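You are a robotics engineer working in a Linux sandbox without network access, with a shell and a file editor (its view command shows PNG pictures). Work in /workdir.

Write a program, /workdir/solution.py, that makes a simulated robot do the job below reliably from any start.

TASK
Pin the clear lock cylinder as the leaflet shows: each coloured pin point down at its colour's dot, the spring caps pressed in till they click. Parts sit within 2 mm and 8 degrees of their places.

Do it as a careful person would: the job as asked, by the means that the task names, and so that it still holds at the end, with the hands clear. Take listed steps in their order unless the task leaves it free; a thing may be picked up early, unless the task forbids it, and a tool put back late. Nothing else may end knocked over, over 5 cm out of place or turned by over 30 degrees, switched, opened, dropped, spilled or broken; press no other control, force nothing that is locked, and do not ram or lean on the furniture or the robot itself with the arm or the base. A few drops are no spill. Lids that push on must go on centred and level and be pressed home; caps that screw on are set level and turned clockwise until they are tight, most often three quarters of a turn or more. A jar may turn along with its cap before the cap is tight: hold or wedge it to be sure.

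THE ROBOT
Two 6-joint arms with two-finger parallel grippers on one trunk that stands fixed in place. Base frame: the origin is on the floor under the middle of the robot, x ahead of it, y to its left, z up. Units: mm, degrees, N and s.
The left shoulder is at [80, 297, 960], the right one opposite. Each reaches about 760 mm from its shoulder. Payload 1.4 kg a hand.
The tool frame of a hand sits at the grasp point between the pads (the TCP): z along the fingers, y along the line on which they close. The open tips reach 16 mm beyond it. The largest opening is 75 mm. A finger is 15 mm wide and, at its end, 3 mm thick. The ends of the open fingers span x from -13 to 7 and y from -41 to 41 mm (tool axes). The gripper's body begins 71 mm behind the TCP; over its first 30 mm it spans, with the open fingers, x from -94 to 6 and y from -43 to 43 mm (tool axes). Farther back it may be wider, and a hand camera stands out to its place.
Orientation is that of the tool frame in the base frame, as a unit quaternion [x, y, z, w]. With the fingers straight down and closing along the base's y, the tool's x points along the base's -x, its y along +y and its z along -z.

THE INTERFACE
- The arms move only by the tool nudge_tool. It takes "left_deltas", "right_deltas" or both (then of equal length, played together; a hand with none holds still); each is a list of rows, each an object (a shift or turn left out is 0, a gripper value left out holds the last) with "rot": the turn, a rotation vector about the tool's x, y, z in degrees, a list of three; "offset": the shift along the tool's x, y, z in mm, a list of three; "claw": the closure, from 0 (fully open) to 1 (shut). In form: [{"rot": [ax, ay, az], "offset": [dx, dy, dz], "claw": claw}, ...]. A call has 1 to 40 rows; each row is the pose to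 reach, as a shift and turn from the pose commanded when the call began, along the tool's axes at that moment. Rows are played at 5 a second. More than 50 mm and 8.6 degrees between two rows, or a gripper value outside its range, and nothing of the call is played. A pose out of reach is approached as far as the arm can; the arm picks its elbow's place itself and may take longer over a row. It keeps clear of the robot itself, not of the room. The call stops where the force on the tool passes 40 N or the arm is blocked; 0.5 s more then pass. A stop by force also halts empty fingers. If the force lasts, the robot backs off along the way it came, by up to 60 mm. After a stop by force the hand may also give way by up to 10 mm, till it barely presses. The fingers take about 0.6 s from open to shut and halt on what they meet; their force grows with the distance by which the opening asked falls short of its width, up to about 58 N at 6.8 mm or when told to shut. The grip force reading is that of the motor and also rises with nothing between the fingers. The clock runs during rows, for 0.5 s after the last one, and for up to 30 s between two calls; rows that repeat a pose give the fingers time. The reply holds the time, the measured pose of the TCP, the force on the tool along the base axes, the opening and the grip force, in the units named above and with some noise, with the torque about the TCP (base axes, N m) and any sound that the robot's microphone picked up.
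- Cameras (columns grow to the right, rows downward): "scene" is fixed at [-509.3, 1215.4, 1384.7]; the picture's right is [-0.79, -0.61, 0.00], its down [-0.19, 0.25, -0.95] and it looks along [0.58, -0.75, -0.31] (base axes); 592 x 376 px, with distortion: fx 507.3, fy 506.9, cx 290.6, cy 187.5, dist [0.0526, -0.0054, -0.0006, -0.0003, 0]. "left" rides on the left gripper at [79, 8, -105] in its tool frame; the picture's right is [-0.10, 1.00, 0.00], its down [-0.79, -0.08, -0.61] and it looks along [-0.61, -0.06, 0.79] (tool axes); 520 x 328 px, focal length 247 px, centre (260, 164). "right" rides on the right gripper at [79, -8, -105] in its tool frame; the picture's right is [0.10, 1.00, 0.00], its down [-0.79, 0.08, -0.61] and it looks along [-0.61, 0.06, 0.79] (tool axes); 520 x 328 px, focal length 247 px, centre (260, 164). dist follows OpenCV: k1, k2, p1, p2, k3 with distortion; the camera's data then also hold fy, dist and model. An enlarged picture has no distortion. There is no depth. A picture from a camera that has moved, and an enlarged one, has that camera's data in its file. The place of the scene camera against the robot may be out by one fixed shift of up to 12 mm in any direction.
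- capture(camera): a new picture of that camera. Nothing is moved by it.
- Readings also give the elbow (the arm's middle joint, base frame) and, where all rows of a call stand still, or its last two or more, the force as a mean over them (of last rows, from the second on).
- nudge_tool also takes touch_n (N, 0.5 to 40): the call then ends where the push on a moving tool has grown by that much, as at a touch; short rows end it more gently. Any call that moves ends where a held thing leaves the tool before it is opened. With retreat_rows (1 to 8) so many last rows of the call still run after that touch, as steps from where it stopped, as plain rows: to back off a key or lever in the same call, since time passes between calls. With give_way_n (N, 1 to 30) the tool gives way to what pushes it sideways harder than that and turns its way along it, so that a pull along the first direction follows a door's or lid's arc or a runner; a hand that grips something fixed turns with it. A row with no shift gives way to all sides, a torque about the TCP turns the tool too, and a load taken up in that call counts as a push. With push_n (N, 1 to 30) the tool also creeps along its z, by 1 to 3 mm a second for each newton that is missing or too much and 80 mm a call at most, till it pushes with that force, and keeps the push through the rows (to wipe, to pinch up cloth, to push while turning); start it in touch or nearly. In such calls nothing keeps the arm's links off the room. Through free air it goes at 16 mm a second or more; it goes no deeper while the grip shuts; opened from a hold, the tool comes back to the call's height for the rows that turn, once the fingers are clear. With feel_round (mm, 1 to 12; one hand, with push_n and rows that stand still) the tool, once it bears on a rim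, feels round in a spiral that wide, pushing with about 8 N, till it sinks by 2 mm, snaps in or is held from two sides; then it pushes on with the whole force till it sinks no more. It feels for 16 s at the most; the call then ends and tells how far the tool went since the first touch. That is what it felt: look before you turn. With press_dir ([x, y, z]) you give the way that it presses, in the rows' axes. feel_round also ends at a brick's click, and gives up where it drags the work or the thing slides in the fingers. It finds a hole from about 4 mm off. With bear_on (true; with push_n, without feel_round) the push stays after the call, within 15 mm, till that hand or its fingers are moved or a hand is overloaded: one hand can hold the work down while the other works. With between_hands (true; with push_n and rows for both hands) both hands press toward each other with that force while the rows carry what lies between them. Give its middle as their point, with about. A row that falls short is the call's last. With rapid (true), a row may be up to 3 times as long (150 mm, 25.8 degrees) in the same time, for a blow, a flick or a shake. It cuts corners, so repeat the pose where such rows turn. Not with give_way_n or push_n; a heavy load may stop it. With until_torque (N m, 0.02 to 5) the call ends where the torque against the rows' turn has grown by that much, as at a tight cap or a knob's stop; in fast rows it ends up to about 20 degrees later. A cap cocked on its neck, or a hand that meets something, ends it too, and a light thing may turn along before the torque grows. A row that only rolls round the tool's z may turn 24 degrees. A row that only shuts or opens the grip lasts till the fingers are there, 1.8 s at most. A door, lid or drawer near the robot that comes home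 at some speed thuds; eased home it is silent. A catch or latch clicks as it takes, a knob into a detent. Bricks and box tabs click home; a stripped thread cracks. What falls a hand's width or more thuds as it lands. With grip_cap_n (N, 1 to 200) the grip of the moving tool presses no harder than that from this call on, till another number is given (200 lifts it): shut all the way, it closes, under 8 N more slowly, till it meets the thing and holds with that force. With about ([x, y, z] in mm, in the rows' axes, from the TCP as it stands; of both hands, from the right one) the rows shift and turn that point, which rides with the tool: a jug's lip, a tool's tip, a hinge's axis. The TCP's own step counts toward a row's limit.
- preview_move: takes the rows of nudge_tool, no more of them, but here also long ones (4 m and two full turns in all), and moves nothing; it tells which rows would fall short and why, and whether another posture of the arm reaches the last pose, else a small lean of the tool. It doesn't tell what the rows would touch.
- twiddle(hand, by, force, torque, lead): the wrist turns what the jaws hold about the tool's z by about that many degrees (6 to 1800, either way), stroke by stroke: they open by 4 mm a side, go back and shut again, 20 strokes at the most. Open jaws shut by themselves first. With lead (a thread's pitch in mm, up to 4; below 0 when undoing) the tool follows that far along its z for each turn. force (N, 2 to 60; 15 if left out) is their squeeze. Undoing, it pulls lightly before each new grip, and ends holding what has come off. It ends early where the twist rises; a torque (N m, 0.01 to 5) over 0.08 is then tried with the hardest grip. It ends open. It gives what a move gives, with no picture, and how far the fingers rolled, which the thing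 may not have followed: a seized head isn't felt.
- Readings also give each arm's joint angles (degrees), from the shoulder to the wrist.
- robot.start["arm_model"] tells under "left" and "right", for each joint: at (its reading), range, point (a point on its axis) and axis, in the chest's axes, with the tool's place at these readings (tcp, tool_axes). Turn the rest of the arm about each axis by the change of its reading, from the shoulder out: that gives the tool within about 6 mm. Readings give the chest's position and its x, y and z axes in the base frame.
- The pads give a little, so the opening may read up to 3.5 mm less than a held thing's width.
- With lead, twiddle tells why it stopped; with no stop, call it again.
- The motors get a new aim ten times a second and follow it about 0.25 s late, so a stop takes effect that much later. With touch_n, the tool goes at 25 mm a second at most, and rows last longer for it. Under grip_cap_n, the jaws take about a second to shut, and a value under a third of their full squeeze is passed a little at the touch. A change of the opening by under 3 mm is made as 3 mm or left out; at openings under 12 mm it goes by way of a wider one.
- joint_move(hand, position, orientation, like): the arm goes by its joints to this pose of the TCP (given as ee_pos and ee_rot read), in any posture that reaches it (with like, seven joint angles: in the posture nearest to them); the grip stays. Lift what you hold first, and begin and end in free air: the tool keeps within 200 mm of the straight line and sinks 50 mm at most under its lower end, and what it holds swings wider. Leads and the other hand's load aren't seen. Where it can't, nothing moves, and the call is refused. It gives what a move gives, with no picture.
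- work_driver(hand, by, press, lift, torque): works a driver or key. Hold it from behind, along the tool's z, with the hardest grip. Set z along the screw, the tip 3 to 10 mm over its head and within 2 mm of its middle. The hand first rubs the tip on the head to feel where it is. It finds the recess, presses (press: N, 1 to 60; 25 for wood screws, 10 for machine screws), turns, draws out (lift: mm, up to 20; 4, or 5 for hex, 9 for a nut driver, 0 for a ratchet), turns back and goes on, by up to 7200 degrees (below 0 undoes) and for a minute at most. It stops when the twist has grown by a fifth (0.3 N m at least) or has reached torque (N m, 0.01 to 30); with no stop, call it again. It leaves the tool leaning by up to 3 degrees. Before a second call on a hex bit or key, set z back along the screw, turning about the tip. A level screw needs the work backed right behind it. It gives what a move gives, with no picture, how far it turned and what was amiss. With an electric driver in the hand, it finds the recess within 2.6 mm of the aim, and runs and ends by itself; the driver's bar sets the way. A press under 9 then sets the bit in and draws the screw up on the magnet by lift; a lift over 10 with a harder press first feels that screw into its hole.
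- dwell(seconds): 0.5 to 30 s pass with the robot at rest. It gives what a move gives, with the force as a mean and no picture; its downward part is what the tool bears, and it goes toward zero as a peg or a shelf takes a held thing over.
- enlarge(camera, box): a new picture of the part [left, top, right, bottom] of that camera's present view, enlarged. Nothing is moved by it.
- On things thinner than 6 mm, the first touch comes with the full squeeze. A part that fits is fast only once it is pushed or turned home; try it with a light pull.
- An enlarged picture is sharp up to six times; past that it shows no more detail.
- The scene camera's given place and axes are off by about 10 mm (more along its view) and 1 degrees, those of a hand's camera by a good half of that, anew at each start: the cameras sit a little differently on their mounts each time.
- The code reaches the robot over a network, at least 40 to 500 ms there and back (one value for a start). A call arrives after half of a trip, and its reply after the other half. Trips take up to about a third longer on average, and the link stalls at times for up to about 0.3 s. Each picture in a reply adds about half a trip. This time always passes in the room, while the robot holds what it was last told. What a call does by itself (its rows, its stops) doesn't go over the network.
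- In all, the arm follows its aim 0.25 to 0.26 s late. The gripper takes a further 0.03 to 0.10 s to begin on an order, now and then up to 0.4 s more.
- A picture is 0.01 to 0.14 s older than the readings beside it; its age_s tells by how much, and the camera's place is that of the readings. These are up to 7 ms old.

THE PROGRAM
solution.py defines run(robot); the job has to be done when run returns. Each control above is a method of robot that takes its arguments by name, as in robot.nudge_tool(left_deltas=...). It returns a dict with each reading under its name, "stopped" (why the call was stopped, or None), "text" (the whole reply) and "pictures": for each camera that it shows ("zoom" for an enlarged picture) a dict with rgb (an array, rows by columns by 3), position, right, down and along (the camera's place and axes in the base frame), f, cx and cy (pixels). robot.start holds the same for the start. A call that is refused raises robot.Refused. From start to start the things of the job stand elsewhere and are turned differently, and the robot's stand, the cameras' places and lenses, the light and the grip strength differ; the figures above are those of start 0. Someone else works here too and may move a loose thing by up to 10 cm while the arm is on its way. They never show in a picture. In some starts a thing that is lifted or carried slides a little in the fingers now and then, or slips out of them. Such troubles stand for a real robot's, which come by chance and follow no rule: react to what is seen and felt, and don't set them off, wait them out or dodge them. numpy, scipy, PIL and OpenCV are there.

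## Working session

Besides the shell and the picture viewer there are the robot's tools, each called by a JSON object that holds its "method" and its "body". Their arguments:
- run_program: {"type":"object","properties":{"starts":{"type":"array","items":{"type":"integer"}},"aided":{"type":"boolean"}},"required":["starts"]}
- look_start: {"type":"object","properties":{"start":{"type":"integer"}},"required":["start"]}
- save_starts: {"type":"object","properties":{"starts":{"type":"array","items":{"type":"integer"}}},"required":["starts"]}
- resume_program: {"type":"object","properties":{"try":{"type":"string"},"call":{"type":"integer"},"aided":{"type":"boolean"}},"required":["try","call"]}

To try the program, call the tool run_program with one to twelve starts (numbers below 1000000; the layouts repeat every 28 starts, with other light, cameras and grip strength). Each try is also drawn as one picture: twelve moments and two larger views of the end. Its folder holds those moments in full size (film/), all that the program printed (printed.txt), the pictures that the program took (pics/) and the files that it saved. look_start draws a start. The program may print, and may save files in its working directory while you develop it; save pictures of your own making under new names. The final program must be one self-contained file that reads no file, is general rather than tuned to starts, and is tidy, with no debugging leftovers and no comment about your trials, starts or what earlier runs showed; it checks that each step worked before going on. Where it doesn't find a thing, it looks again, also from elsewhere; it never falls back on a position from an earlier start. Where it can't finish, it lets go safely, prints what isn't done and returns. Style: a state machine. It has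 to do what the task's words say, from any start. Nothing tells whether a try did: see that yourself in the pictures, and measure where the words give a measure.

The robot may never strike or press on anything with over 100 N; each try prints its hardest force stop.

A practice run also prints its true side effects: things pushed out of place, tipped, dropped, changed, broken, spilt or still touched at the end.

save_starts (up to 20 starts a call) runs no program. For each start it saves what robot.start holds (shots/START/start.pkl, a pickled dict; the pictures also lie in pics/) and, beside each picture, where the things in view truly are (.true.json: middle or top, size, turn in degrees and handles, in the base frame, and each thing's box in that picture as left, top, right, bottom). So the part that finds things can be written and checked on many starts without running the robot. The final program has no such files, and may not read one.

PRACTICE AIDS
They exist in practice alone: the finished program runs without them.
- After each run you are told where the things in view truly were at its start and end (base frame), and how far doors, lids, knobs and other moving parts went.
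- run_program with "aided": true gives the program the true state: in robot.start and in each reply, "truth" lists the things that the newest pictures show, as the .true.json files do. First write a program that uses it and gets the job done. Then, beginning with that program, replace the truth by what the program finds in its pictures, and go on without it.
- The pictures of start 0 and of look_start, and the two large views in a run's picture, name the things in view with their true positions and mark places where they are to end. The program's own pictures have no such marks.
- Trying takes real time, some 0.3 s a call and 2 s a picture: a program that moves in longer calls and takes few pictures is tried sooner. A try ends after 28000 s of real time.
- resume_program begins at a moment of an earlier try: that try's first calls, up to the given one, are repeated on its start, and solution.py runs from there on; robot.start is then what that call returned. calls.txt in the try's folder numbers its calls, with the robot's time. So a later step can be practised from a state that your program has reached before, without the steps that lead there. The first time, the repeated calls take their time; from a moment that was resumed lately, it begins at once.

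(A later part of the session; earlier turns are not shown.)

```bash
cd /workdir; cat src/d_arm.py; cat src/e_parts.py
```

```text
# ---------------------------------------------------------------- one arm

STIFFNESS = np.radians([80, 80, 80, 12, 12, 12])       # N m for each degree of a joint
FRICTION = np.array([.26, .28, .4, .5, .5, .42])       # degrees by which a joint trails its aim
WEIGHT = dict(core=3., key=1.1)


class Trouble(Exception):
    """A step did not work out."""


def read_camera(picture):
    axes = Rotation.from_matrix(np.array([picture[k] for k in ('right', 'down', 'along')]).T)
    return pose(axes.as_matrix(), picture['position'])


class Arm:
    """One arm with its camera: learns where the hand truly is and moves it in the kit's frame."""

    # What the arm's readings leave out: joint zeros, camera mount, shoulder place, sag,
    # play, and a remainder that fades as the joints move on.
    ZERO, MOUNT, SHOULDER, SAG, PLAY, REST = (slice(6 * k, 6 * k + 6) for k in range(6))
    USUAL = np.r_[np.zeros(18), 0, .05, .02, .5, .4, 0, -.17, -.05, 0, -.03, -.03, -.06, np.zeros(6)]
    DOUBT = np.r_[.6, .6, .6, 3, 3, 3, 5, 5, 6, 1, 1, 1, 15, 15, 15, .4, .4, 4,
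                  .001, .05, .1, .3, .3, .001, .08, .03, .03, .04, .04, .04,
                  .12, .05, .05, .1, .1, .1]

    def __init__(self, robot, name):
        self.robot, self.name = robot, name
        self.side = 1 if name == 'left' else -1
        start = robot.start
        first_joint = np.array(start['arm_model'][name]['point'][0]) * (1, 1, 0)
        self.shoulder = pose(at=np.round(start['chest position']) + first_joint)
        self.home = np.array([45 * self.side, 0, 100, 70, 0, 0.])
        self.unlearn()
        self.way, self.lag, self.friction = np.zeros(6), np.zeros(6), FRICTION
        self.q = self.aim = self.joints(start)
        self.gap = start[name + '_finger_gap']
        self.reply = start
        self.mount = inv(self.read_pose(start)) @ read_camera(start['pictures'][name])
        self.wide = View(start['pictures'][name])
        self.knows_fingers = self.knows_aim = self.crept = False
        self.held = None                            # the part in the fingers, in the tool's frame
        self.lost = None                            # the last one, where it left them unasked
        self.shunned = []                           # poses of the tool in which a step has failed
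        self.sounds = ''
        self.other = None

    # ---- readings

    def read_pose(self, reply):
        return pose(Rotation.from_quat(reply[self.name + '_ee_rot']).as_matrix(),
                    reply[self.name + '_ee_pos'])

    def joints(self, reply):
        """The joint angles, made finer by the tool's pose in the same reply."""
        a, s = reply[self.name + '_joint angles'], self.side
        q = np.array([-s * a[0], a[1], a[3], a[4], s * (a[5] - 90), -s * a[6]])
        model, read = self.shoulder @ forward(q), self.read_pose(reply)
        weight = 1 / np.array([.08, .08, .08, .04, .04, .04])
        miss = weight * np.r_[read[:3, 3] - model[:3, 3], turn_of(read @ inv(model))]
        slopes = jacobian(q) * weight[:, None]
        return q + np.linalg.solve(slopes.T @ slopes + np.eye(6) / .035**2, slopes.T @ miss)

    def note(self, reply):
        q = self.joints(reply)
        moved = q - self.q
        self.way = np.clip(self.way + moved * (np.abs(moved) > .04) / .15, -1, 1)
        keep = np.ones(len(self.errors))
        keep[self.REST] = np.exp(-.003 - np.abs(moved) / 3 - np.abs(moved).max() / 20)
        self.errors = self.errors * keep
        self.spread = self.spread * np.outer(keep, keep) + np.diag((1 - keep**2) * self.DOUBT**2)
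        self.q, self.gap, self.reply = q, reply[self.name + '_finger_gap'], reply
        self.sounds += str(reply.get('heard') or '')
        self.friction = FRICTION + (0, .07, 0, 0, 0, 0) * np.abs(gravity_torque(q))
        self.lag = self.aim + self.droop(q) - q

    def strain(self):
        """How far each joint is held off its aim, beyond what friction explains."""
        return self.lag - np.clip(self.lag, -1.3 * self.friction, 1.3 * self.friction)

    def give(self, q, point, force):
        """How far the joints yield to a force (N, in the kit's axes) on a point of the tool."""
        return np.degrees(force @ self.root[:3, :3] @ jacobian(q, point)[:3]) / 1000 / STIFFNESS

    def droop(self, q):
        if self.held is None or self.held.small:
            return np.zeros(6)
        return self.give(q, self.held.middle, -WEIGHT[self.held.kind] * EZ)

    # ---- where the hand truly is

    def bent(self, q, errors, torque):
        return (q + errors[self.ZERO] + errors[self.SAG] * torque + errors[self.PLAY] * self.way
                + errors[self.REST] - .07 * self.strain())

    def camera(self, errors=None, torque=None):
        errors = self.errors if errors is None else errors
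        torque = gravity_torque(self.q) if torque is None else torque
        return (self.in_kit @ twist(errors[self.SHOULDER]) @ forward(self.bent(self.q, errors, torque))
                @ self.mount @ twist(errors[self.MOUNT]))

    @property
    def root(self):
        return self.in_kit @ twist(self.errors[self.SHOULDER])

    @property
    def lens(self):
        """The camera's pose in the tool's frame."""
        return self.mount @ twist(self.errors[self.MOUNT])

    def tool(self, q=None):
        """The true pose of the tool, now or at other joint readings."""
        q = self.q if q is None else q
        return self.root @ forward(self.bent(q, self.errors, gravity_torque(q)))

    def load(self):
        """The held part in the kit's frame."""
        return self.held.moved(self.tool())

    def solve(self, tool):
        """The joint readings at which the tool truly has a pose (roughly, for a stack of poses)."""
        q = inverse(inv(self.root) @ tool)
        near = q - self.errors[self.ZERO] if q.ndim == 1 and not np.isnan(q).any() else self.q
        return q - self.bent(0, self.errors, gravity_torque(near))

    def camera_slopes(self):
        torque = gravity_torque(self.q)
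        back = inv(self.camera(torque=torque))
        steps = np.array([back @ self.camera(self.errors + .001 * e, torque)
                          for e in np.eye(len(self.errors))])
        return np.c_[steps[:, :3, 3], np.degrees(steps[:, (2, 0, 1), (1, 2, 0)])].T / .001

    def unlearn(self):
        self.in_kit, self.errors, self.spread = None, self.USUAL.copy(), np.diag(self.DOUBT**2)

    def learn(self, seen, information):
        """Takes a camera pose, found with this much information, into the arm's errors."""
        noise = inv(information + 1e-6 * np.eye(6)) + np.diag([.1, .1, .1, .02, .02, .02])**2
        before = self.errors
        for _ in range(3):
            slopes, step = self.camera_slopes(), inv(self.camera()) @ seen
            miss = np.r_[step[:3, 3], turn_of(step)]
            gain = self.spread @ slopes.T @ inv(slopes @ self.spread @ slopes.T + noise)
            self.errors = before + gain @ (miss + slopes @ (self.errors - before))
            if norm(miss) < 3:
                break
        self.spread = self.spread - gain @ slopes @ self.spread
        self.spread = (self.spread + self.spread.T) / 2

    # ---- looking

    def view_of(self, picture):
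        self.crept |= stride(read_camera(picture), self.read_pose(self.reply) @ self.mount) > 2.3
        margin = 1 if self.knows_fingers else 8
        hidden = [apply(inv(self.lens), hull) for hull in hand_hulls(self.gap, margin)]
        return View(picture, None if self.in_kit is None else self.camera(), hidden)

    def snap(self):
        return self.view_of(self.robot.capture(camera=self.name)['pictures'][self.name])

    def enlarge(self, pixel, times):
        half = self.wide.size / times / 2
        middle = np.clip(pixel, half, self.wide.size - half)
        box = np.rint(np.r_[middle - half, middle + half]).astype(int).tolist()
        return self.view_of(self.robot.enlarge(camera=self.name, box=box)['pictures']['zoom'])

    def panorama(self):
        """The whole view at twice the detail, put together from its enlarged quarters."""
        w, h = (self.wide.size // 2).tolist()
        tiles = [[self.robot.enlarge(camera=self.name, box=[x, y, x + w, y + h])['pictures']['zoom']
                  for x in (0, w)] for y in (0, h)]
        whole = joined(*[joined(upper['rgb'], lower['rgb']) for upper, lower in zip(*tiles)])
        return self.view_of(dict(tiles[0][0], rgb=whole))

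    def close_up(self, point, span):
        """An enlarged view, span mm high, round a point."""
        wide = self.wide
        wide.camera = self.camera()
        return self.enlarge(wide.project(point), np.clip(wide.size[1] / span / wide.scale(point), 1.2, 6))

    def at_rest(self, take):
        """The views that take() returns, taken again if the arm has moved since its last readings."""
        for _ in range(3):
            self.crept = False
            views = take()
            if not self.crept:
                break
            self.note(self.robot.dwell(seconds=1))
        return views

    def locate(self, views, rods=()):
        """Corrects the hand's place by views taken just now; tells how well they matched the kit."""
        slopes, camera = self.camera_slopes(), self.camera()
        spread = slopes @ self.spread @ slopes.T + np.diag([.15, .15, .15, .03, .03, .03])**2
        for widen, enough in ((1, .4), (12, .52)):
            x, information, share, lock = fit_camera(views, camera, spread * widen, rods, .3 * widen)
            if share > enough:
                break
        else:
            return 0
        if widen > 1:
            self.spread[self.REST, self.REST] += widen * np.diag(self.DOUBT[self.REST]**2)
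        unbiased = x + np.linalg.solve(information + 1e-3 * np.eye(6), inv(spread * widen) @ x)
        self.learn(camera @ twist(unbiased), information)
        Lock.frame = lock
        for view in views:
            view.camera = self.camera()
        return share

    def learn_fingers(self):
        """Finds how the camera sits on the hand from the fingers' outline, open and shut."""
        views = []
        for gap in (FULL_GAP, 20):
            self.grip(gap)
            views.append(self.enlarge((260, 185), 2.2))
            views[-1].free[:], views[-1].gap = 1, self.gap
        spread = self.spread[self.MOUNT, self.MOUNT]
        x, information, share = fit_edges(
            views, lambda eye, x, view: finger_edges(view.gap),
            lambda x, view: inv(self.mount @ twist(self.errors[self.MOUNT] + x)), spread)
        if share > .5:
            noise = inv(information + 1e-6 * np.eye(6)) + np.diag([.3, .1, .3, .02, .02, .02])**2
            gain = self.spread[:, self.MOUNT] @ inv(spread + noise)
            self.errors = self.errors + self.spread[:, self.MOUNT] @ inv(spread) @ x
            self.spread = self.spread - gain @ self.spread[self.MOUNT]
            self.knows_fingers = True

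    # ---- moving

    def anchor(self):
        """Makes the present pose the commanded one, so that the aim is known exactly."""
        here = self.shoulder @ forward(self.q)
        self.aim, self.knows_aim = self.q, True
        try:
            self.note(self.robot.joint_move(
                hand=self.name, position=here[:3, 3].tolist(),
                orientation=Rotation.from_matrix(here[:3, :3]).as_quat().tolist(),
                like=self.reply[self.name + '_joint angles']))
        except self.robot.Refused:
            self.knows_aim = False

    def play(self, aims, gap=None, **options):
        """Sends joint aims as rows, the fingers going to gap at the end; tells whether all were played."""
        aims = [row for a, b in zip([self.aim, *aims], aims)
                for row in np.linspace(a, b, 2 + int(stride(forward(a), forward(b)) / 45))[1:]]
        for first in range(0, len(aims), 40):
            batch, back = aims[first:first + 40], inv(forward(self.aim))
            steps = [back @ forward(aim) for aim in batch]
            rows = [dict(rot=turn_of(s).tolist(), offset=s[:3, 3].tolist()) for s in steps]
            if gap is not None and first + 40 >= len(aims):
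                for row in rows[-3:]:
                    row['claw'] = float(np.clip(1 - gap / FULL_GAP, 0, 1))
            reply = self.robot.nudge_tool(**{self.name + '_deltas': rows}, **options)
            self.aim = batch[-1]
            self.note(reply)
            self.other.note(reply)
            cut_short = reply['stopped'] or 'short by' in reply['text']
            for arm in (self.other, self):
                # A stop takes the aims of both arms away.
                if cut_short or not arm.knows_aim:
                    arm.anchor()
            if self.held and self.gap < 2:
                self.lost, self.held = self.load(), None
                raise Trouble(f'the {self.lost.kind} slipped out of the fingers')
            if cut_short:
                return False
        return True

    def follow(self, path, gap=None, push=np.zeros(6)):
        """Takes the joints along a path, aiming past it by what friction holds them back."""
        aims, at = [], self.q
        lead = np.clip(self.lag / self.friction, -.5, .5)
        path = np.array(path)
        moving = np.abs(path - at).max(0) > .03
        for k, q in enumerate(path):
            ahead = path[min(k + 1, len(path) - 1)] - at
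            lead = np.where(moving & (np.abs(ahead) > .01), np.sign(ahead), lead)
            aims.append(q - self.droop(q) + lead * self.friction + push)
            at = q
        return self.play(aims, gap)

    def travel(self, *stations, gap=None, pace=30):
        """Goes by the joints through other joint readings, easing in and out."""
        corners = np.vstack([np.linspace(a, b, 7)[:-1] for a, b in zip([self.q, *stations], stations)]
                            + [stations[-1]])
        poses = [forward(q) for q in corners]
        gone = np.cumsum([0, *map(stride, poses, poses[1:])])
        marks = gone[-1] * eased(gone[-1] / pace)
        return self.follow(np.array([np.interp(marks, gone, joint) for joint in corners.T]).T, gap)

    def route(self, goal, room):
        """Stations on a free way to other joint readings; room(q) is the clearance along a path."""
        ends = min(room(self.q[None])[0], 14), min(room(goal[None])[0], 14)
        best, widest = [goal], -np.inf
        for lift, lower, home in [(0, 0, 0), (40, 0, 0), (0, 40, 0), (40, 40, 0), (100, 40, 0),
                                  (40, 100, 0), (160, 0, 0), (0, 160, 0), (160, 50, 0),
                                  (50, 160, 0), (160, 160, 0), (160, 160, 1)]:
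            stations = [*self.risen(self.q, lift), *[self.home] * home,
                        *self.risen(goal, lower)[::-1], goal]
            path = np.vstack([np.linspace(a, b, 3 + int(np.abs(a - b).max() / 2))
                              for a, b in zip([self.q, *stations], stations)])
            tips = np.array([forward(q)[:3, 3] for q in path])
            wanted = np.minimum(14, np.minimum(ends[0] - 1.5 + .1 * norm(tips - tips[0]),
                                               ends[1] - 1.5 + .1 * norm(tips - tips[-1])))
            spare = (room(path) - wanted).min()
            if spare > widest:
                best, widest = stations, spare
            if spare >= 0:
                break
        if widest < -8:
            raise Trouble(f'no free way for the {self.name} hand')
        return best

    def risen(self, q, height):
        """Joint readings on the way up from others, drawing in where the arm is too short."""
        stations, tool = [], forward(q)
        for _ in range(0, height, 20):
            tool = shifted(tool, 20 * EZ)
            for _ in range(12):
                if joint_room(inverse(tool)) > 0:
                    q = inverse(tool)
                    break
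                tool = shifted(tool, -4 * unit(tool[:3, 3] * (1, 1, 0)))
            else:
                q = np.clip(q - (0, 2.5, 0, 0, 0, 0), JOINT_LOW, JOINT_HIGH)
                tool = forward(q)
            stations.append(q)
        return stations

    def balls(self):
        """The whole arm as it stands, for the other arm to keep clear of."""
        return np.vstack([carried(self.tool(), hand_balls(self.gap)[-41:]),
                          carried(self.tool(), np.array([[-10, 0, -12, 22 + self.gap / 3]])),
                          link_balls(self.root, self.q)])

    def glide(self, goal, pace=12, gap=None, push=np.zeros(6)):
        """Takes the tool along a straight line to a pose."""
        here = self.tool()
        rows = max(norm(goal[:3, 3] - here[:3, 3]) / pace, norm(turn_of(inv(here) @ goal)) / 4)
        path = [self.solve(between(here, goal, s)) for s in eased(rows)]
        if joint_room(np.array(path)).min() < -2.5:
            raise Trouble(f'the {self.name} hand cannot reach')
        return self.follow(path, gap, push)

    def miss(self, goal, point):
        here = self.tool()
        return np.r_[apply(goal, point) - apply(here, point), turn_of(goal @ inv(here))]

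    def trim(self, goal, point=(0, 0, 0), within=(.6, .6, 1.2), turned=1.2, tries=6):
        """Works a point of the tool to its goal with the few joints that serve best.

        A joint at rest jumps when it breaks free, so each one that moves adds some scatter.
        """
        weight = 1 / np.r_[within, np.broadcast_to(turned, 3)]
        extra = np.zeros(6)
        for _ in range(tries):
            miss = self.miss(goal, point) * weight
            if np.abs(miss).max() < 1:
                return True
            axes = np.kron(np.eye(2), self.root[:3, :3])
            step = fewest_joints(axes @ jacobian(self.q, point) * weight[:, None], miss,
                                 .17 * self.friction)
            before, way = self.q, np.sign(step)
            extra = np.where(extra * way > 0, extra, 0)
            resting = np.clip(self.lag, -.5 * self.friction, .5 * self.friction)
            aim = self.q - self.droop(self.q) + np.where(way, step + way * self.friction + extra, resting)
            if not self.play([aim - .5 * step, aim - .15 * step, aim]):
                return False
            extra += np.where((self.q - before) * way < .3 * np.abs(step), .2 * way * self.friction, 0)
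        return np.abs(self.miss(goal, point) * weight).max() < 1

    def lean(self, rest, point, forces):
        """From the aim rest, leans a point of the tool on what it touches with each force in turn."""
        return self.play([rest + self.give(self.q, point, force) for force in forces])

    def grip(self, gap, force=200):
        self.play([self.aim], gap, grip_cap_n=force)


def stride(a, b):
    """The size of a step between two poses in mm, a degree counting as six."""
    return max(norm(a[:3, 3] - b[:3, 3]), 6 * norm(turn_of(inv(a) @ b)))


def eased(rows):
    """Shares of a way that would take so many rows at full pace, with a soft start and end."""
    count = int(np.ceil(rows)) + 3
    speed = np.minimum(1, np.minimum(np.arange(1, count + 1) / 2.5, np.arange(count, 0, -1) / 4.5))
    return np.cumsum(speed) / speed.sum()


def fewest_joints(slopes, miss, scatter):
    """The joint step with the least expected miss, counting each moved joint's scatter."""
    best, least = None, np.inf
    for chosen in list(itertools.product((0, 1), repeat=6))[1:]:
        used = slopes * chosen
        step = np.linalg.solve(used.T @ used + .02 * np.eye(6), used.T @ miss)
        stuck = np.abs(step) < 1.2 * scatter
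        cost = ((miss - used @ step)**2).sum() + ((used * scatter * (1 + stuck))**2).sum()
        if cost < least:
            best, least = step, cost
    return best


def sweeping(push, toward):
    """Forces that keep up a push while a sideways force grows, weaving from side to side."""
    share = np.linspace(0, 1, 13)[:, None]
    weave = .6 * np.sin(5 * np.pi * share) * np.cross(unit(push), toward)
    return [*(push + (.3 + .7 * share) * (toward + weave)), 1.5 * push, 1.5 * push]
# ---------------------------------------------------------------- the loose parts
# A part's frame lies at the end that goes in first; z runs to its other end. For core and key,
# y is the side that must be up.

PROFILES = {colour: [(0, 2.5), (4, 6), (length - .8, 6), (length, 5.2)]
            for colour, length in PIN_LENGTH.items()}
PROFILES.update(driver=[(0, 4.5), (1.5, 6), (18.5, 6), (20, 4.5)],
                cap=[(0, 5.1), (20, 5.1), (20.9, 6), (26, 6), (26, 8), (36, 8), (37, 7)],
                core=[(0, 22), (2.5, 24.7), (128, 24.7), (128, 28), (146, 28)])
CAP_SHANK = 26
COIL_R, COIL_PITCH, COILS, WIRE_R = 4.7, 3.23, 6, .55
STOWED = dict(key=(KEY_X, -82, 44.8), core=(CRADLE_X, -131, 40.2))
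SEATED = dict(key=(LOCK_X, 98.4, 58.8), core=(LOCK_X, 104.2, 58.8))
TRAVEL = dict(core=128, key=140)            # from the first touch to the seat
NOSE = dict(core=(0, 0, 0), key=(0, -10, 0))
BUTT = dict(core=(0, 17, 146), key=(0, -4.7, 199.5))
SHEAR_Z, CAP_HOME_Z = 83, 104.1
KEYWAY = (3.6, -18.3, 8.3)                  # half width, floor and roof
KEY_HALF, KEY_SHOULDER, KEY_LENGTH = 3, 140, 199.5
BOW, BOW_R = np.array([0, -4.7, 172.5]), 27
KEY_LINES = [((-17.4, 6), (-17.4, 140)), ((6.8, 122), (6.8, 140)), ((12.3, 140), (12.3, 151)),
             ((-21.7, 140), (12.3, 140)), ((-17.4, 6), (-13, 0)), ((-13, 0), (-7.4, 0)),
             ((-7.4, 0), (-1.4, 6))]
ALONG_BORE = turn([90, 0, 0])
HANGING_TILT = 30                           # of the hand, while the key swings upright in it


def round_edges(profile, eye):
    """The rims and flanks of a turned part that an eye sees."""
    edges = Edges()
    corners = np.array([(profile[0][0], 0), *profile, (profile[-1][0], 0)], float)
    normals = unit(np.diff(corners, axis=0))[:, ::-1] * (-1, 1)
    facing = np.arctan2(eye[1], eye[0])

    def outward(a):
        return np.stack([np.cos(facing + a), np.sin(facing + a), 0 * a], -1)

    for k, (z, radius) in enumerate(corners[1:-1]):
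        out = outward(np.linspace(0, 2 * np.pi, int(14 + 1.5 * radius), endpoint=False))
        edges.add(z * EZ + radius * out, np.cross(EZ, out),
                  [up * EZ + side * out for up, side in normals[k:k + 2]])
    for (z, radius), (end, next_radius) in zip(profile, profile[1:]):
        if radius == next_radius and norm(eye[:2]) > radius:
            for out in outward(np.arccos(radius / norm(eye[:2])) * np.array([-1, 1])):
                edges.line(z * EZ + radius * out, end * EZ + radius * out,
                           int(min(end - z, 20 + (end - z) / 2) / 1.5), [eye])
    return unhidden(edges.facing(eye), profile, eye)


def unhidden(rows, profile, eye):
    """Those edges that a turned body doesn't hide from the eye."""
    heights, radii = np.transpose(profile)
    ahead = rows[:, :1] + unit(eye - rows[:, :1]) * radii.max() * np.linspace(.1, 5, 30)[:, None]
    return rows[~(norm(ahead[..., :2]) < np.interp(ahead[..., 2], heights, radii, 0, 0) - .15).any(1)]


def cap_edges(eye):
    """The brass plug, and the near side of its spring, which is wound left-handed."""
    edges, plug = Edges(), PROFILES['cap'][1:]
    turns = np.linspace(0, COILS, 14 * COILS)[:, None]
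    out = np.cos(2 * np.pi * turns) * EX - np.sin(2 * np.pi * turns) * EY
    wire = COIL_R * out + (WIRE_R + COIL_PITCH * turns) * EZ
    along = COIL_PITCH * EZ - 2 * np.pi * COIL_R * np.cross(EZ, out)
    near = out @ unit(eye * (1, 1, 0)) > -.3
    for side in (-WIRE_R, WIRE_R):
        edges.add((wire + side * unit(np.cross(along, eye - wire)))[near], along[near], [eye])
    return np.vstack([round_edges(plug, eye), unhidden(edges.facing(eye), plug, eye)])


def core_edges(eye):
    edges, (half, floor, roof) = Edges(), KEYWAY
    slot = [(-half, floor, 146), (half, floor, 146), (half, roof, 146), (-half, roof, 146)]
    for a, b, count in zip(slot, slot[1:] + slot, (5, 20, 5, 20)):
        edges.line(a, b, count, [EZ])
    for side in (-1, 1):
        edges.line((1.5 * side, 28, 132), (1.5 * side, 28, 144), 12, [EY])
    return np.vstack([round_edges(PROFILES['core'], eye), edges.facing(eye)])


def key_edges(eye):
    """The key's outline, but for its cuts, which differ from lock to lock."""
    edges, side = Edges(), np.sign(eye[0]) * EX
    for a, b in KEY_LINES:
        count = 4 + int(norm(np.subtract(a, b)) / 4)
        edges.line(KEY_HALF * side + (0, *a), KEY_HALF * side + (0, *b), count, [side])
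    edges.circle(KEY_HALF * side + BOW + 13 * EZ, 7, side, 20)
    a = np.radians(np.arange(-135, 136, 6))[:, None]
    out = np.cos(a) * EZ + np.sin(a) * EY
    for face in (side, -side):
        edges.add(KEY_HALF * face + BOW + BOW_R * out, np.cross(EX, out), [face, out])
    for (a, b), out in zip(KEY_LINES[1:3] + KEY_LINES[5:], (EY, EY, -EZ, EY - EZ)):
        edges.line((0, *a) - KEY_HALF * side, (0, *b) - KEY_HALF * side, 6, [out])
    return edges.facing(eye)


class Part:
    """A part and its pose: in the kit's frame while loose, the tool's while held, then the lock's."""

    def __init__(self, kind, frame):
        self.kind, self.frame = kind, frame
        self.small = kind not in ('core', 'key')
        self.length = KEY_LENGTH if kind == 'key' else PROFILES[kind][-1][0]

    @classmethod
    def at(cls, kind, middle, axis):
        part = cls(kind, pose(turn([0, 0, heading(axis) + 90]) @ turn([angle(axis, EZ), 0, 0]), middle))
        part.frame = shifted(part.frame, -part.length / 2 * part.axis)
        return part

    @property
    def axis(self):
        return self.frame[:3, 2]

    @property
    def tip(self):
        return self.frame[:3, 3]

    @property
    def middle(self):
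        return self.tip + self.length / 2 * self.axis

    def moved(self, frame):
        return Part(self.kind, frame @ self.frame)

    def reversed(self):
        return Part.at(self.kind, self.middle, -self.axis)

    def edges(self, eye):
        special = dict(core=core_edges, key=key_edges, cap=cap_edges).get(self.kind)
        return special(eye) if special else round_edges(PROFILES[self.kind], eye)

    def rods(self):
        if self.kind == 'key':
            return ([(apply(self.frame, BOW), self.frame[:3, 0], KEY_HALF, BOW_R)]
                    + [(apply(self.frame, (0, y, 75)), self.axis, 75, 4) for y in (-13, -5, 3)])
        profile = PROFILES[self.kind]
        return [(self.tip + (z + end) / 2 * self.axis, self.axis, (end - z) / 2, max(radius, other))
                for (z, radius), (end, other) in zip(profile, profile[1:]) if end > z]

    def balls(self):
        """Balls that roughly fill the part, in its own frame."""
        if self.kind == 'key':
            return np.array([(0, y, z, KEY_HALF) for y in (-14, 4) for z in range(4, 200, 12)]
                            + [(*BOW + side * (BOW_R - KEY_HALF) * EY, KEY_HALF) for side in (-1, 1)])
        profile = np.array(PROFILES[self.kind])
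        return np.array([(0, 0, z, np.interp(z, *profile.T))
                         for z in np.linspace(profile[1, 1], self.length - profile[-2, 1], 5)])

    def fit(self, views, spread, about=None, hidden=screened):
        """The part moved to match the views, and the share of its edges that were found.

        spread is the covariance of its shift and turn in its own axes, about a point of it.
        """
        pivot = pose(at=self.length / 2 * EZ if about is None else about)
        if self.small:
            spread = block_diag(spread[:5, :5], 25**2)

        def stepped(x):
            return self.frame @ pivot @ twist([*x[:5], 0] if self.small else x) @ inv(pivot)

        def spun(spin):
            def tried(x):
                return stepped(x) @ pose(turn(self.small * (spin + x[5]) * EZ))

            def outline(eye, x, view):
                rows = self.edges(eye)
                return rows[~hidden(apply(tried(x), rows[:, 0]), view.eye)]

            x, _, share = fit_edges(views, outline, lambda x, view: inv(view.camera) @ tried(x), spread, slack=.9)
            return Part(self.kind, stepped(x)), share

        return max(map(spun, range(0, 360, 72 if self.kind == 'cap' else 360)), key=lambda fit: fit[1])


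def rods_of(parts):
    return [rod for part in parts for rod in part.rods()]


def in_chamber(kind, k):
    """A pin or cap as it sits in a chamber once the key is in."""
    z = SHEAR_Z - PIN_LENGTH.get(kind, 0) if kind != 'cap' else CAP_HOME_Z
    return Part(kind, pose(at=(LOCK_X, CHAMBERS[k], z)))


def squared(held):
    """A part, given in the tool's frame, as the shutting pads centre it and turn it square."""
    if not held.small:
        return held
    pinched = held.tip + np.clip((9 * EZ - held.tip) @ held.axis, 0, held.length) * held.axis
    axis = unit(held.axis * (1, 0, 1))
    if abs(held.axis[1]) > .9:
        pinched, axis = held.middle, np.sign(held.axis[1]) * EY
    return Part(held.kind, pose(swing(held.axis, axis), pinched * (1, 0, 1)) @ shifted(held.frame, -pinched))


def hanging(held):
    """A part, given in the tool's frame, as it goes to the bore: a key held askew swings upright."""
    normal, pads = held.frame[:3, 0], pose(at=apply(held.frame, BOW))
    askew = HANGING_TILT - np.degrees(np.arctan2(normal[2], -normal[0]))
    if held.kind != 'key' or abs(askew) < 28 or held.frame[1, 1] < 0 or held.axis[1] > -.4:
        return held
    return held.moved(pads @ pose(turn(askew * EY)) @ inv(pads))
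```

```bash
cd /workdir; cat src/g_plan.py; cat src/dev.py; cat ex/key.py; cat ex/full.py; cat my/s.sh my/ed.py
```

```text
# ---------------------------------------------------------------- choosing grips and viewpoints

Grip = collections.namedtuple('Grip', 'frame width cost deeper', defaults=[0])
Stand = collections.namedtuple('Stand', 'cost tool gap')
Plan = collections.namedtuple('Plan', 'cost arm grip pick site')
EASY, HOPELESS = 14, 70                     # costs of plans


def pinch(axes, on_part, on_pads):
    """The tool's pose that brings a point between the pads to a point of the part."""
    return pose(axes, np.subtract(on_part, axes @ on_pads))


def core_grips():
    for tilt, lean in itertools.product(range(0, 60, 10), range(-40, 41, 8)):
        for way, z, width, cost in ((90, 140, 56, 5), (90, 144, 56, 7), (90, 104, 49.4, 0),
                                    (90, 85, 49.4, 0), (-90, 75, 49.4, 0)):
            yield Grip(pinch(ALONG_BORE.T @ attitude(way, tilt, lean), z * EZ, (-3, 0, 2)), width,
                       cost + abs(tilt - 35) / 20 + abs(lean) / 20)


def key_grips():
    """Aslant over the bow, one finger on the key's shoulder; a fallen key any way, by the very fingertips."""
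    shoulder = np.array([0, 12.3, KEY_SHOULDER])
    for slant, tilt, shallow in itertools.product((30, 35, 40), range(15, 55, 5), range(4)):
        axes = ALONG_BORE.T @ attitude(0, tilt, slant)
        width = (shoulder - BOW) @ axes[:, 1] + BOW_R
        yield Grip(pinch(axes, shoulder, (-1, width / 2, 9 + shallow)), width, 2 + 2 * shallow + abs(tilt - 25) / 20)
    for slant, side, tilt in itertools.product((27.6, 60, 90, 120, 152.4), (-1, 1), range(-180, 180, 8)):
        axes = ALONG_BORE.T @ attitude(0, tilt, side * slant)
        beyond = (norm(shoulder - BOW) - BOW_R) * (abs(slant - 90) > 45)
        middle = BOW - beyond / 2 * np.sign(axes[2, 1]) * axes[:, 1]
        cost = 10 * (-30 < tilt < 70) + 6 * (slant == 60)
        yield Grip(pinch(axes, middle, (1.5, 0, 11)), 2 * BOW_R + beyond, cost + 2)
        yield Grip(pinch(axes, middle, (3.6, 0, 15)), 2 * BOW_R + beyond, cost + 6, 2)


def small_grips(kind):
    """Across the upper end, from end to end, and for a cap also by its spring."""
    top, width = PROFILES[kind][-1][0], 2 * PROFILES[kind][-2][1]
    ways = [(tilt, 0, top - down, 0, width, (5 - min(down, 5))**2 / 5 + abs(tilt - 25) / 25)
            for tilt in range(-110, 151, 5) for down in (1, 3, 5, 8)[:4 - (kind == 'cap')]]
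    ways += [(0, lean, top / 2, aside, top, 3 + abs(aside)) for lean in (-90, 90) for aside in (0, -4, 4)]
    if kind == 'cap':
        ways += [(side * tilt, 0, z, 0, 10.2, 2) for side in (-1, 1) for tilt in (70, 90, 110) for z in (7, 12)]
    for (tilt, lean, z, aside, across, cost), shallow in itertools.product(ways, (0, 2, 4)):
        yield Grip(pinch(attitude(0, tilt, lean), z * EZ, (1, aside, 9 + shallow)), across, cost + shallow)
    if kind != 'cap':
        # A leaning hand reaches farthest, but its upper finger needs a deep hold.
        for tilt, side, lean, down in itertools.product(range(30, 61, 5), (-1, 1), (20, 30, 35, 40), (4, 6)):
            yield Grip(pinch(attitude(0, tilt, side * lean), (top - down) * EZ, (1, 0, 9)), width + 4,
                       lean / 2 + 2 * (6 - down))


@functools.cache
def grips(kind):
    """The ways to hold a part, as tool poses in its frame."""
    return list(core_grips() if kind == 'core' else key_grips() if kind == 'key' else small_grips(kind))


@functools.cache
def settled_grips(kind, site):
    """The same ways, as they are by the time the part gets to a site of this name."""
    settled = hanging if site == 'bore' else squared
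    return [grip._replace(frame=inv(settled(Part(kind, inv(grip.frame))).frame)) for grip in grips(kind)]


SPINS = np.array([pose(turn([0, 0, a])) for a in range(0, 360, 10)])


class Site:
    """Where a part is taken or let go: its poses there (one will do), and the way in and out."""

    def __init__(self, name, frames, approach, costs=0, hole=None):
        self.name, self.frames, self.approach = name, np.array(frames), np.array(approach)
        self.costs, self.hole = np.array(costs), hole
        self.stands = {}

    def tools(self, arm, holds):
        """The tool's poses, and what they cost, for each of a stack of holds on the part."""
        tools, costs = self.frames @ holds[:, None], self.costs
        if self.name == 'hole':
            sink = sink_of(holds)[:, None]
            tools[..., 2, 3] -= sink
            costs = costs + np.where(sink > 5, (10 - sink)**2 / 3, np.inf)
        return tools, costs + posture_cost(arm, tools, self.approach)

    def stand(self, arm, grip, rods):
        """The best pose and opening of the hand here, for one grip."""
        key = arm, grip.frame.tobytes()
        if key not in self.stands:
            (tools,), (costs,) = self.tools(arm, grip.frame[None])
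            self.stands[key] = best_stand(tools, costs, self.approach, grip.width, rods)
        return self.stands[key]

    def release(self, arm, grip, rods):
        """The stand for letting go; a little above the mat where the fingertips would touch it first."""
        for height in (0, 2, 4, 7, 12) if self.name == 'mat' else (0,):
            raised = Site(self.name, shifted(self.frames, height * EZ), self.approach, self.costs)
            stand = raised.stand(arm, grip, rods)
            if stand.tool is not None:
                return stand
        raise Trouble(f'the {arm.held.kind} cannot be put in place as it is held')


def mouth_of(hole):
    """The mouth of a chamber or, counting on from those, of a hole in the caps' rack."""
    if hole < len(CHAMBERS):
        return Lock.to_kit((LOCK_X, CHAMBERS[hole], LOCK_TOP))
    return np.array([*RACK[hole - len(CHAMBERS)], RACK_Z], float)


def seat_of(kind, short=0):
    """The pose of core or key when it is so many millimetres short of home."""
    return Lock.frame @ pose(ALONG_BORE, SEATED[kind] - short * EY)


def hole_site(hole):
    return Site('hole', shifted(SPINS, mouth_of(hole)), 24 * EZ, hole=hole)


def bore_site(kind):
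    """Core and key are carried in only so far; the fingers push them the rest of the way."""
    shorts = dict(core=(50, 68), key=(6, 14))[kind]
    return Site('bore', [seat_of(kind, short) for short in shorts],
                (TRAVEL[kind] + 14 - shorts[0]) * seat_of(kind)[:3, 2], (0, 1))


def site_of(part):
    """The place where a part is; a driver may be taken by either end."""
    if not part.small:
        return Site('mat', [part.frame], 45 * EZ)
    ways = [part] + [part.reversed()] * (part.kind == 'driver')
    return Site('mat', np.vstack([way.frame @ SPINS for way in ways]), 30 * EZ)


def free_places(kind, rods, count, rng):
    """Poses in which a part could lie on the mat with room all round it, its grips facing up."""
    spots = rng.uniform((BOARD[0] + 45, BOARD[2] + 45, 0), (BOARD[1] - 45, BOARD[3] - 45, 0), (3000, 3))
    middles, axes = resting(kind, spots, rng.uniform(-np.pi, np.pi, len(spots)), 0)
    length, radius = (KEY_LENGTH, 20) if kind == 'key' else PROFILES[kind][-1]
    line = middles[:, None] + np.linspace(-.5, .5, 7)[:, None] * length * axes[:, None]
    line[..., 2] = MAT_Z + radius + 8
    room = clearance(np.dstack([line, np.zeros(line.shape[:2])]), rods, FIXTURES[:-1], far=50)
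    free = (room > radius + 12) & (terrain(line) == MAT_Z).all(1)
    rolls = dict(core=[0], key=[-90, 90]).get(kind, [-90])
    return np.array([Part.at(kind, *place).frame @ pose(turn(roll * EZ))
                     for place in zip(middles[free], axes[free][:count]) for roll in rolls]).reshape(-1, 4, 4)


def stood_up(frames):
    """Upright poses on the mat in place of lying ones."""
    return np.array([pose(at=(*frame[:2, 3], MAT_Z)) for frame in frames]).reshape(-1, 4, 4)


def refuge(kind, rods, rng):
    """Where a held part can be put down on the mat: lying, a pin also on end, the key also on edge."""
    frames = free_places(kind, rods, 200 if kind == 'core' else 30, rng)
    if kind == 'key':
        frames = np.vstack([frames, frames[::2] @ pose(turn(90 * EZ)) @ twist([0, 14, 0, -4.9, 0, 0])])
    elif kind != 'core':
        frames = np.vstack([frame @ SPINS[::3] for frame in (*frames, *stood_up(frames))])
    return Site('mat', frames, 40 * EZ)


def reach_of(grip):
    """How far a small part that stands upright reaches below the fingers."""
    balls = carried(grip, hand_balls(0)[:16])
    return (balls[..., 2] - balls[..., 3]).min(-1)


def sink_of(grip):
    """How deep into a hole the part is taken before it is let go."""
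    return np.minimum(reach_of(grip) - 1.5, 10)


def posture_cost(arm, tools, approach):
    """For a stack of poses, each reached by a straight approach: infinite where out of reach."""
    body = hand_balls(0)[-24:]
    lowest = (tools[..., 2, :3] @ body[:, :3].T - body[:, 3]).min(-1) + tools[..., 2, 3]
    cost = np.where((lowest > -1) & (joint_room(arm.solve(backed(tools, approach[2]))) > 0), 0, np.inf)
    for share in (0, 1):
        q = arm.solve(shifted(tools, share * approach))
        room = np.minimum(joint_room(q), np.nan_to_num(q[..., 2] - 22) / 2)
        cost = cost + np.where(room > 3, np.maximum(14 - room, 0)**2 / 30
                               + (q[..., 0] / 62)**8 + (q[..., 4] / 40)**2 + (q[..., 5] / 90)**2, np.inf)
    for tool in arm.shunned:
        alike = np.interp((tools * tool)[..., :3, :3].sum((-1, -2)), (2.7, 3), (0, 1))
        cost = cost + 10 * alike * (norm((tools - tool)[..., :3, 3]) < 45)
    return cost


def backed(tools, height):
    """Poses drawn back upward in the pads' own plane, so that the fingers clear what is between them."""
    tools = tools.copy()
    tools[..., :3, 3] += height * unit(EZ - tools[..., 2:3, 1] * tools[..., :3, 1])
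    return tools


def opened(tools, by):
    """Poses raised so that the lower finger, opened by so much, is no lower than when shut."""
    tools = tools.copy()
    tools[..., 2, 3] += by / 2 * np.abs(tools[..., 2, 1])
    return tools


def best_stand(tools, costs, approach, width, rods):
    """The cheapest of the tool's poses once crowding is counted, with the opening to use.

    What lies right under the fingertips crowds them less than what stands beside them.
    """
    hopeful = np.argsort(costs)[:min(40, np.isfinite(costs).sum())]
    best = Stand(np.inf, None, None)
    for spare, extra in ((10, 0), (6, 3)) if width else ((0, 0),):
        if len(hopeful) and costs.min() + extra < best.cost:
            gap, there = min(width + spare, FULL_GAP), opened(tools[hopeful], spare * (width < 45))
            sweep = np.array([shifted(there, share * approach) for share in (0, .3, 1)]
                             + [backed(there, height) for height in (3, .4 * approach[2], approach[2])])
            lowest, *others = clearance(carried(sweep, hand_balls(gap)), rods, far=6)
            room = np.min([np.maximum(lowest, 2.5 * lowest), *others], 0)
            total = costs[hopeful] + extra + np.interp(room, (-.81, -.8, .5, 1.5, 3, 5), (1e9, 40, 13, 6, 2, 0))
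            if total.min() < min(best.cost, 1e3):
                best = Stand(total.min(), tools[hopeful[total.argmin()]], gap)
    return best


def best_plan(arms, kind, source, target, rods, limit):
    """The cheapest way to take a part from site to site, if there is one under the limit."""
    def postures(site, ways):
        holds = np.array([grip.frame for grip in ways])
        return np.array([site.tools(arm, holds)[1].min(1, initial=np.inf) for arm in arms])

    taken, settled, best = grips(kind), settled_grips(kind, target.name), None
    first, second = postures(source, taken), postures(target, settled)
    least = first + second + [grip.cost for grip in taken]
    for which, k in zip(*np.unravel_index(np.argsort(least, None), least.shape)):
        if least[which, k] >= limit - .5:
            break
        arm, grip = arms[which], taken[k]
        pick = source.stand(arm, grip, rods)
        if grip.cost + pick.cost + second[which, k] < limit:
            cost = grip.cost + pick.cost + target.stand(arm, settled[k], rods).cost
            if cost < limit:
                best, limit = Plan(cost, arm, grip, pick, target), cost
    return best


def relay_plan(arms, kind, source, target, rods, limit, rng):
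    """A plan to lay a part down where it can be taken better; its cost is that of both legs."""
    best = None
    for attempt in range(100):
        places = free_places(kind, rods, 4 + 80 // (1 + attempt), rng)
        stops = Site('mat', stood_up(places) if kind == 'driver' and attempt % 4 < 2 else places, source.approach)
        onward = best_plan([arms[attempt % 2]], kind, stops, target, rods, min(limit, 25))
        if onward:
            stop = site_of(Part(kind, onward.pick.tool @ inv(onward.grip.frame)))
            first = best_plan(arms, kind, source, stop, rods, limit - onward.cost)
            if first:
                limit = first.cost + onward.cost
                best = first._replace(cost=limit)
        if best and best.cost < 3 * attempt + 12:
            break
    return best


def best_touch(arms, point, approach, rods):
    """An arm, a tool pose and a point of the shut fingers with which to press on a point."""
    if approach[2]:
        pad, choices = (4.5, 0, FINGER_TIP), itertools.product(range(-60, 61, 10), range(5, 50, 5), [0])
    else:
        pad, choices = (-1, 4, 8), itertools.product((-15, 0, 15), range(0, 55, 5), range(0, 30, 5))
    choices = np.array(list(choices))
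    tools = np.array([pinch(attitude(*choice), point, pad) for choice in choices])
    stands = {arm: best_stand(tools, posture_cost(arm, tools, approach) + np.abs(choices) @ (.02, .15, .05),
                              approach, 0, rods) for arm in arms}
    arm = min(arms, key=lambda arm: stands[arm].cost + 3 * (arm is not arms[0]))
    if stands[arm].tool is None:
        raise Trouble('no hand can press there')
    return arm, stands[arm].tool, np.array(pad)


@functools.cache
def glances():
    """Tool axes, each with a direction in the picture's free half and a share of the distance."""
    draws = np.random.default_rng(0).uniform((-170, -30, -45, -.6, -.42, .9),
                                             (170, 80, 45, .6, -.2, 1.5), (5000, 6))
    return (np.array([attitude(*draw[:3]) for draw in draws]),
            unit(np.c_[draws[:, 3:5], np.ones(len(draws))]), draws[:, 5])


def viewpoint(arm, point, distance, fault, rods, room=18):
    """Joint readings from which the camera sees a point; fault(eyes) rates the camera's places."""
    axes, sights, shares = glances()
    eyes = point - np.einsum('nij,nj->ni', axes @ arm.lens[:3, :3], sights) * shares[:, None] * distance
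    tools = np.tile(np.eye(4), (len(axes), 1, 1))
    tools[:, :3, :3], tools[:, :3, 3] = axes, eyes - axes @ arm.lens[:3, 3]
    q = arm.solve(tools)
    cost = fault(eyes) + 20 * shares + np.abs(q - arm.q).max(1) / 12 + (q[:, 4] / 25)**2
    fit = (joint_room(q) > 5) & (q[:, 2] > 35) & (q[:, 2] < 150) & (tools[:, 2, 3] > 70)
    order = np.nonzero(fit)[0][np.argsort(cost[fit])]
    for some in np.array_split(order, 1 + len(order) // 40) if len(order) else []:
        free = clearance(carried(tools[some], hand_balls(arm.gap)), rods, far=room + 1) > room
        if free.any():
            return q[some[free.argmax()]]
    raise Trouble(f'the {arm.name} camera finds no place to look from')


def vantages(arms, spots, weights, count, rng):
    """Arms and joint readings from which, taken together, the spots are seen best from above."""
    options = []
    for arm in arms:
        draws = rng.uniform((-140, -30, -20, -230, -480), (140, 15, 20, 100, 510), (3000, 5))
        tools = np.array([pose(attitude(*draw[:3]), (*draw[3:], 180)) for draw in draws])
        tools = tools[clearance(carried(tools, hand_balls(0)), boxes=()) > 25]
        q = arm.solve(tools)
        view = copy.deepcopy(arm.wide)
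        view.hide([apply(inv(arm.lens), hull) for hull in hand_hulls(0, 4)])
        for k in np.nonzero((joint_room(q) > 5) & (q[:, 2] > 40) & (q[:, 2] < 140))[0]:
            view.camera = tools[k] @ arm.lens
            seen = view.shows(view.project(spots), 15) & ~screened(spots, view.eye, [RACK_BLOCK])
            options.append((arm, q[k], view.eye, seen * unit(view.eye - spots)[:, 2]**4))
    chosen = []
    for _ in range(count):
        best = max(options, key=lambda option: weights @ option[3])
        weights = weights * (1 - .6 * best[3])
        options = [option for option in options if norm(option[2] - best[2]) > 90]
        chosen.append(best)
    return [option[:2] for option in sorted(chosen, key=lambda o: (o[0].name, o[1][5] > 0, o[2][1]))]
# ---- development harness (not part of the final program)
import sys as _sys, pickle as _pk, time as _tm, os as _os, traceback as _tb
np.set_printoptions(precision=2,suppress=True,linewidth=220)
cv2.setNumThreads(1)
class Rec:
    def __init__(s,robot):
        s._r=robot;s.start=robot.start;s.Refused=robot.Refused;s.n=0;s.truth=robot.start.get('truth');s._f=open('log.pk','wb');s.t=0;s.views=[];s.TR={};s._v=open('views.pk','wb')
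        _pk.dump(('start',{},robot.start),s._f)
    def __getattr__(s,name):
        if name.startswith('_'): raise AttributeError(name)
        def f(**k):
            s.n+=1
            try: r=getattr(s._r,name)(**k)
            except s.Refused as e: print('#%d REFUSED'%s.n,name,e);raise
            s.truth=r.get('truth',s.truth);s.t=r.get('time',s.t)
            for t in r.get('truth') or []: s.TR[t['name'],tuple(t['centre'])]=dict(t,n=s.n)
            _pk.dump((name,k,{**r,'pictures':{}}),s._f)
            if name!='preview_move' and (r['stopped'] or 'short by' in r['text']): print('#%d STOP'%s.n,r['stopped'],[l for l in r['text'].split('\n') if 'short' in l])
            for l in r['text'].split('\n'):
                if 'sound' in l or 'heard' in l: print('#%d'%s.n,l)
            return r
        return f
def dev(main):
    def run(robot):
        out=_sys.stdout;_sys.stdout=open('out.txt','w',buffering=1);t=_tm.time();global R;R=Rec(robot)
        try: main(R)
        except Exception: _tb.print_exc(file=_sys.stdout);print('CRASH',_tb.format_exc()[-80:],file=out)
        while R.views: _flush()
        print('calls',R.n,'real %.0f cpu %.0f'%(_tm.time()-t,_tm.process_time()));R._f.close();_sys.stdout=out
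    return run
def D(*a): print('#%d'%R.n,*[round(float(x),2) if isinstance(x,(float,np.floating)) else x for x in a])
def save(name,obj): _pk.dump(obj,open(name+'.pkl','wb'))
def vd(v): return dict(v.__dict__)
def _st(a): return {k:(vd(v) if k=='wide' else (v.kind,v.frame) if k=='held' and v else v) for k,v in a.__dict__.items() if k not in('robot','other')}
def ckpt(name,arms,extra=None): save('ck_'+name,([_st(a) for a in arms],extra,R.n));D('CKPT',name)
def restore(path):
    st,extra,R.n=_pk.load(open(path,'rb'));arms=[]
    for d in st:
        a=Arm.__new__(Arm);a.__dict__.update(d);a.robot=R;w=View.__new__(View);w.__dict__.update(d['wide']);a.wide=w;a.__dict__.pop('droop',None);a.held=None if d['held'] is None else Part(*d['held']);a.note(a.reply);arms.append(a)
    arms[0].other,arms[1].other=arms[::-1]
    return arms,extra
def draw(name,views,parts):
    ims=[]
    for v in views:
        im=v.rgb[:,:,::-1].copy()
        for p in parts:
            P=apply(p.frame,p.edges(apply(inv(p.frame),v.eye))[:,0]);px=v.project(P)
            for q in px[v.shows(px)]: cv2.circle(im,tuple(np.rint(q*16).astype(int).tolist()),10,(0,255,0),-1,cv2.LINE_AA,4)
        ims.append(im[::-1,::-1])
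    cv2.imwrite('d_%03d_%s.jpg'%(R.n,name),np.hstack(ims))
_vo=Arm.view_of
def _view_of(self,picture):
    v=_vo(self,picture);R.views.append((R.n,self.name,self.gap,v))
    while len(R.views)>8: _flush()
    return v
def _flush():
    n,name,gap,v=R.views.pop(0);d=vd(v);d.update(n=n,arm=name,gap=gap,rgb=cv2.imencode('.png',v.rgb,[cv2.IMWRITE_PNG_COMPRESSION,1])[1],free=cv2.imencode('.png',v.free)[1]);_pk.dump(d,R._v);R._v.flush()
Arm.view_of=_view_of
_fc=fit_camera;_M=[0]
def fit_camera(*a,**k):
    r=_fc(*a,**k);_M[0]=r[2];return r
_loc=Arm.locate
def _locate(self,*a,**k):
    b=self.tool();ok=_loc(self,*a,**k);D('  loc',self.name,'OK' if ok else 'FAIL',_M[0],-self.miss(b,(0,0,10))[:3].round(1),'lock',np.r_[(Lock.to_kit(LOCK_MIDDLE)-LOCK_MIDDLE)[:2],turn_of(Lock.frame)[2]].round(1));return ok
Arm.locate=_locate
# ---- job logging and checkpoints
import io as _io
class _P(_pk.Pickler):
    def persistent_id(s,o):
        if isinstance(o,Rec): return 'R'
        if isinstance(o,type) and globals().get(o.__name__) is o and o.__name__ in('Arm','View','Part','Site','Grip','Stand','Plan','Job'): return o.__name__
class _U(_pk.Unpickler):
    def persistent_load(s,i): return globals().get(i)
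def jload(path):
    j,n,name,Lock.frame=_U(open(path,'rb')).load()
    return j,n,name
def resume(d,n):
    import glob
    j,R.n,name=jload(sorted(glob.glob('/workdir/runs/%s/ck/%04d_*'%(d,n)))[0]);D('RESUMED',d,name);return j,getattr(j,name)
def _pd(p): return '%s(%.1f,%.1f,%.1f %s)'%(p.kind,*p.middle,'h%d t%d'%(heading(p.axis),angle(p.axis,EZ)) if p.small else turn_of(p.frame[:3,:3]@ALONG_BORE.T).round(1))
def _state(name):
    f=getattr(Job,name)
    def g(self):
        _os.makedirs('ck',exist_ok=True);R.k=R.__dict__.get('k',0)+1
        with open('ck/%04d_%03d_%s'%(R.n,R.k,name),'wb') as o: _P(o).dump((self,R.n,name,Lock.frame))
        D('==',name,'t=%.0f'%R.t);r=f(self)
        if name in('choose','rescue') and r==self.approach:
            p=self.plan;D('PLAN',_pd(self.part),p.arm.name,p.site.name,p.site.hole,'cost',p.cost,p.grip.cost,p.pick.cost,'w',p.grip.width,p.pick.gap,'z',p.grip.frame[:3,2].round(2),p.arm.solve(p.pick.tool).round())
        if name=='survey': D('LOOSE',dict(self.missing()),' '.join(map(_pd,self.loose)))
        if name=='read_dots': D(self.dots)
        return r
    g.__name__=name;setattr(Job,name,g)
for _n in 'swing wake survey read_dots rescue choose approach grasp carry lay_down slide_in push_home check_seat drop_in press inspect recover finish straighten tamp shove'.split():
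    if hasattr(Job,_n): _state(_n)
_bf=best_fit
def best_fit(part,fit,guesses,good):
    S=[]
    def f(*a):
        r=fit(*a);S.append(r[1]);return r
    p,sh=_bf(part,f,guesses,good);D('  fit',sh,'(%.2f %d)'%(S[0],len(S)),_pd(p),'d',(p.middle-part.middle).round(1),turn_of(inv(part.frame)@p.frame).round(1));return p,sh
_sil=seen_in_lock
def seen_in_lock(part,views):
    f=Part.fit;S=[]
    def g(*a,**k):
        r=f(*a,**k);S.append(r);return r
    Part.fit=g;r=_sil(part,views);Part.fit=f;D('  inlock',r,S[0][1],_pd(S[0][0]));return r
_cf=confirm
def confirm(part,views,rods):
    p=_cf(part,views,rods);draw('pre_'+part.kind+('' if p else '_FAIL'),views,[p or part])
    if p and p.small: D('  discord',discord(views,p.kind,p.middle[None],p.axis))
    return p
_fh=fit_in_hand
def fit_in_hand(held,tool,views):
    p=_fh(held,tool,views);draw('hand_'+held.kind+('' if p else '_FAIL'),views,[Part(held.kind,tool@(p or held).frame)]);return p
def _mv(name):
    f=getattr(Arm,name)
    def g(self,*a,**k):
        r=f(self,*a,**k)
        if self.knows_fingers:
            if self.held: p=self.load();w=('tip',p.tip.round(1),(np.degrees(p.axis[:2]) if p.small else turn_of(p.frame[:3,:3]@ALONG_BORE.T)).round(1))
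            else: w=('pad',apply(self.tool(),(0,0,12)).round(1))
            if name in('trim','glide') and not self.held: w+=('miss',self.miss(a[0],(0,0,12)).round(1))
            D('   ',name,*w,'F',self.reply[self.name+'_ft_force'],'gap',self.gap)
        return r
    setattr(Arm,name,g)
for _n in('glide','trim','lean','grip'): _mv(_n)
_dc=dot_colours
def dot_colours(v):
    r=_dc(v);D('dots',r);return r
_fl=find_leaflet
def find_leaflet(v):
    r=_fl(v);D('leaflet',None if r is None else (r[:2,3],turn_of(r)[2].round()));return r
_sel=select
def select(c,wanted,known,least):
    r=_sel(c,wanted,known,least);D('SELECT',dict(wanted),least,' '.join('%s%d'%(p.kind[:3],100*s) for s,p in sorted(c,key=lambda e:-e[0]) if p in r));return r
# practice: leave the key displaced in its stand, several times over
CASES=[(28,9),(-22,4),(3,16),(0,22),(6,28),(0,35)]
_carry=Job.carry
def carry(self):
    arm=self.arm
    if arm.held.kind=='key' and CASES:
        dy,dz=CASES.pop(0);D('INJECT',dy,dz)
        self.gauge()
        def tool(h): return pose(ALONG_BORE,np.array(STOWED['key'])+(0,dy,h))@inv(arm.held.frame)
        arm.glide(tool(25),5);arm.trim(tool(20),arm.held.middle,(.4,2,2),.4,6);arm.glide(tool(dz),2)
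        arm.lost,arm.held=arm.load(),None;arm.grip(75);self.setbacks=0;arm.shunned=arm.shunned[-1:]
        raise Trouble('the key was let go')
    return _carry(self)
carry.__name__='carry';Job.carry=carry
_ch=Job.choose
def choose(self): return self.finish if 'key' in self.seated or self.setbacks>1 else _ch(self)
choose.__name__='choose';Job.choose=choose
_k=Search.key
def _key(self):
    r=_k(self);D('KEYS',' '.join('%.2f %s'%(s,_pd(p)) for s,p in sorted(r,key=lambda e:-e[0])[:4]),'stowed %.2f'%self.stowed()[0][0]);return r
Search.key=_key
@dev
def run(robot):
    j,s=resume('049_start2025',181);j.run(s)
@dev
def run(robot):
    j=Job(robot);j.run(j.wake)
#!/bin/bash
for d in /workdir/runs/$1_start*; do echo "== $(basename $d) $(tail -1 $d/out.txt)"; awk '/^#[0-9]+/{n=$1} /Setback|Not done|pinned|STOP|REFUSED|Error|heard: [^s]/{print n, substr($0,1,150)}' $d/out.txt; done
def ed(f,*pairs):
    f='/workdir/src/'+f if '/' not in f else f
    s=open(f).read()
    for a,b in zip(pairs[::2],pairs[1::2]):
        if isinstance(a,tuple):
            i=s.index(a[0]);j=len(s) if a[1] is None else s.index(a[1],i);s=s[:i]+b+s[j:]
        else:
            assert s.count(a)==1,(f,s.count(a),a)
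            s=s.replace(a,b)
    open(f,'w').write(s)
```

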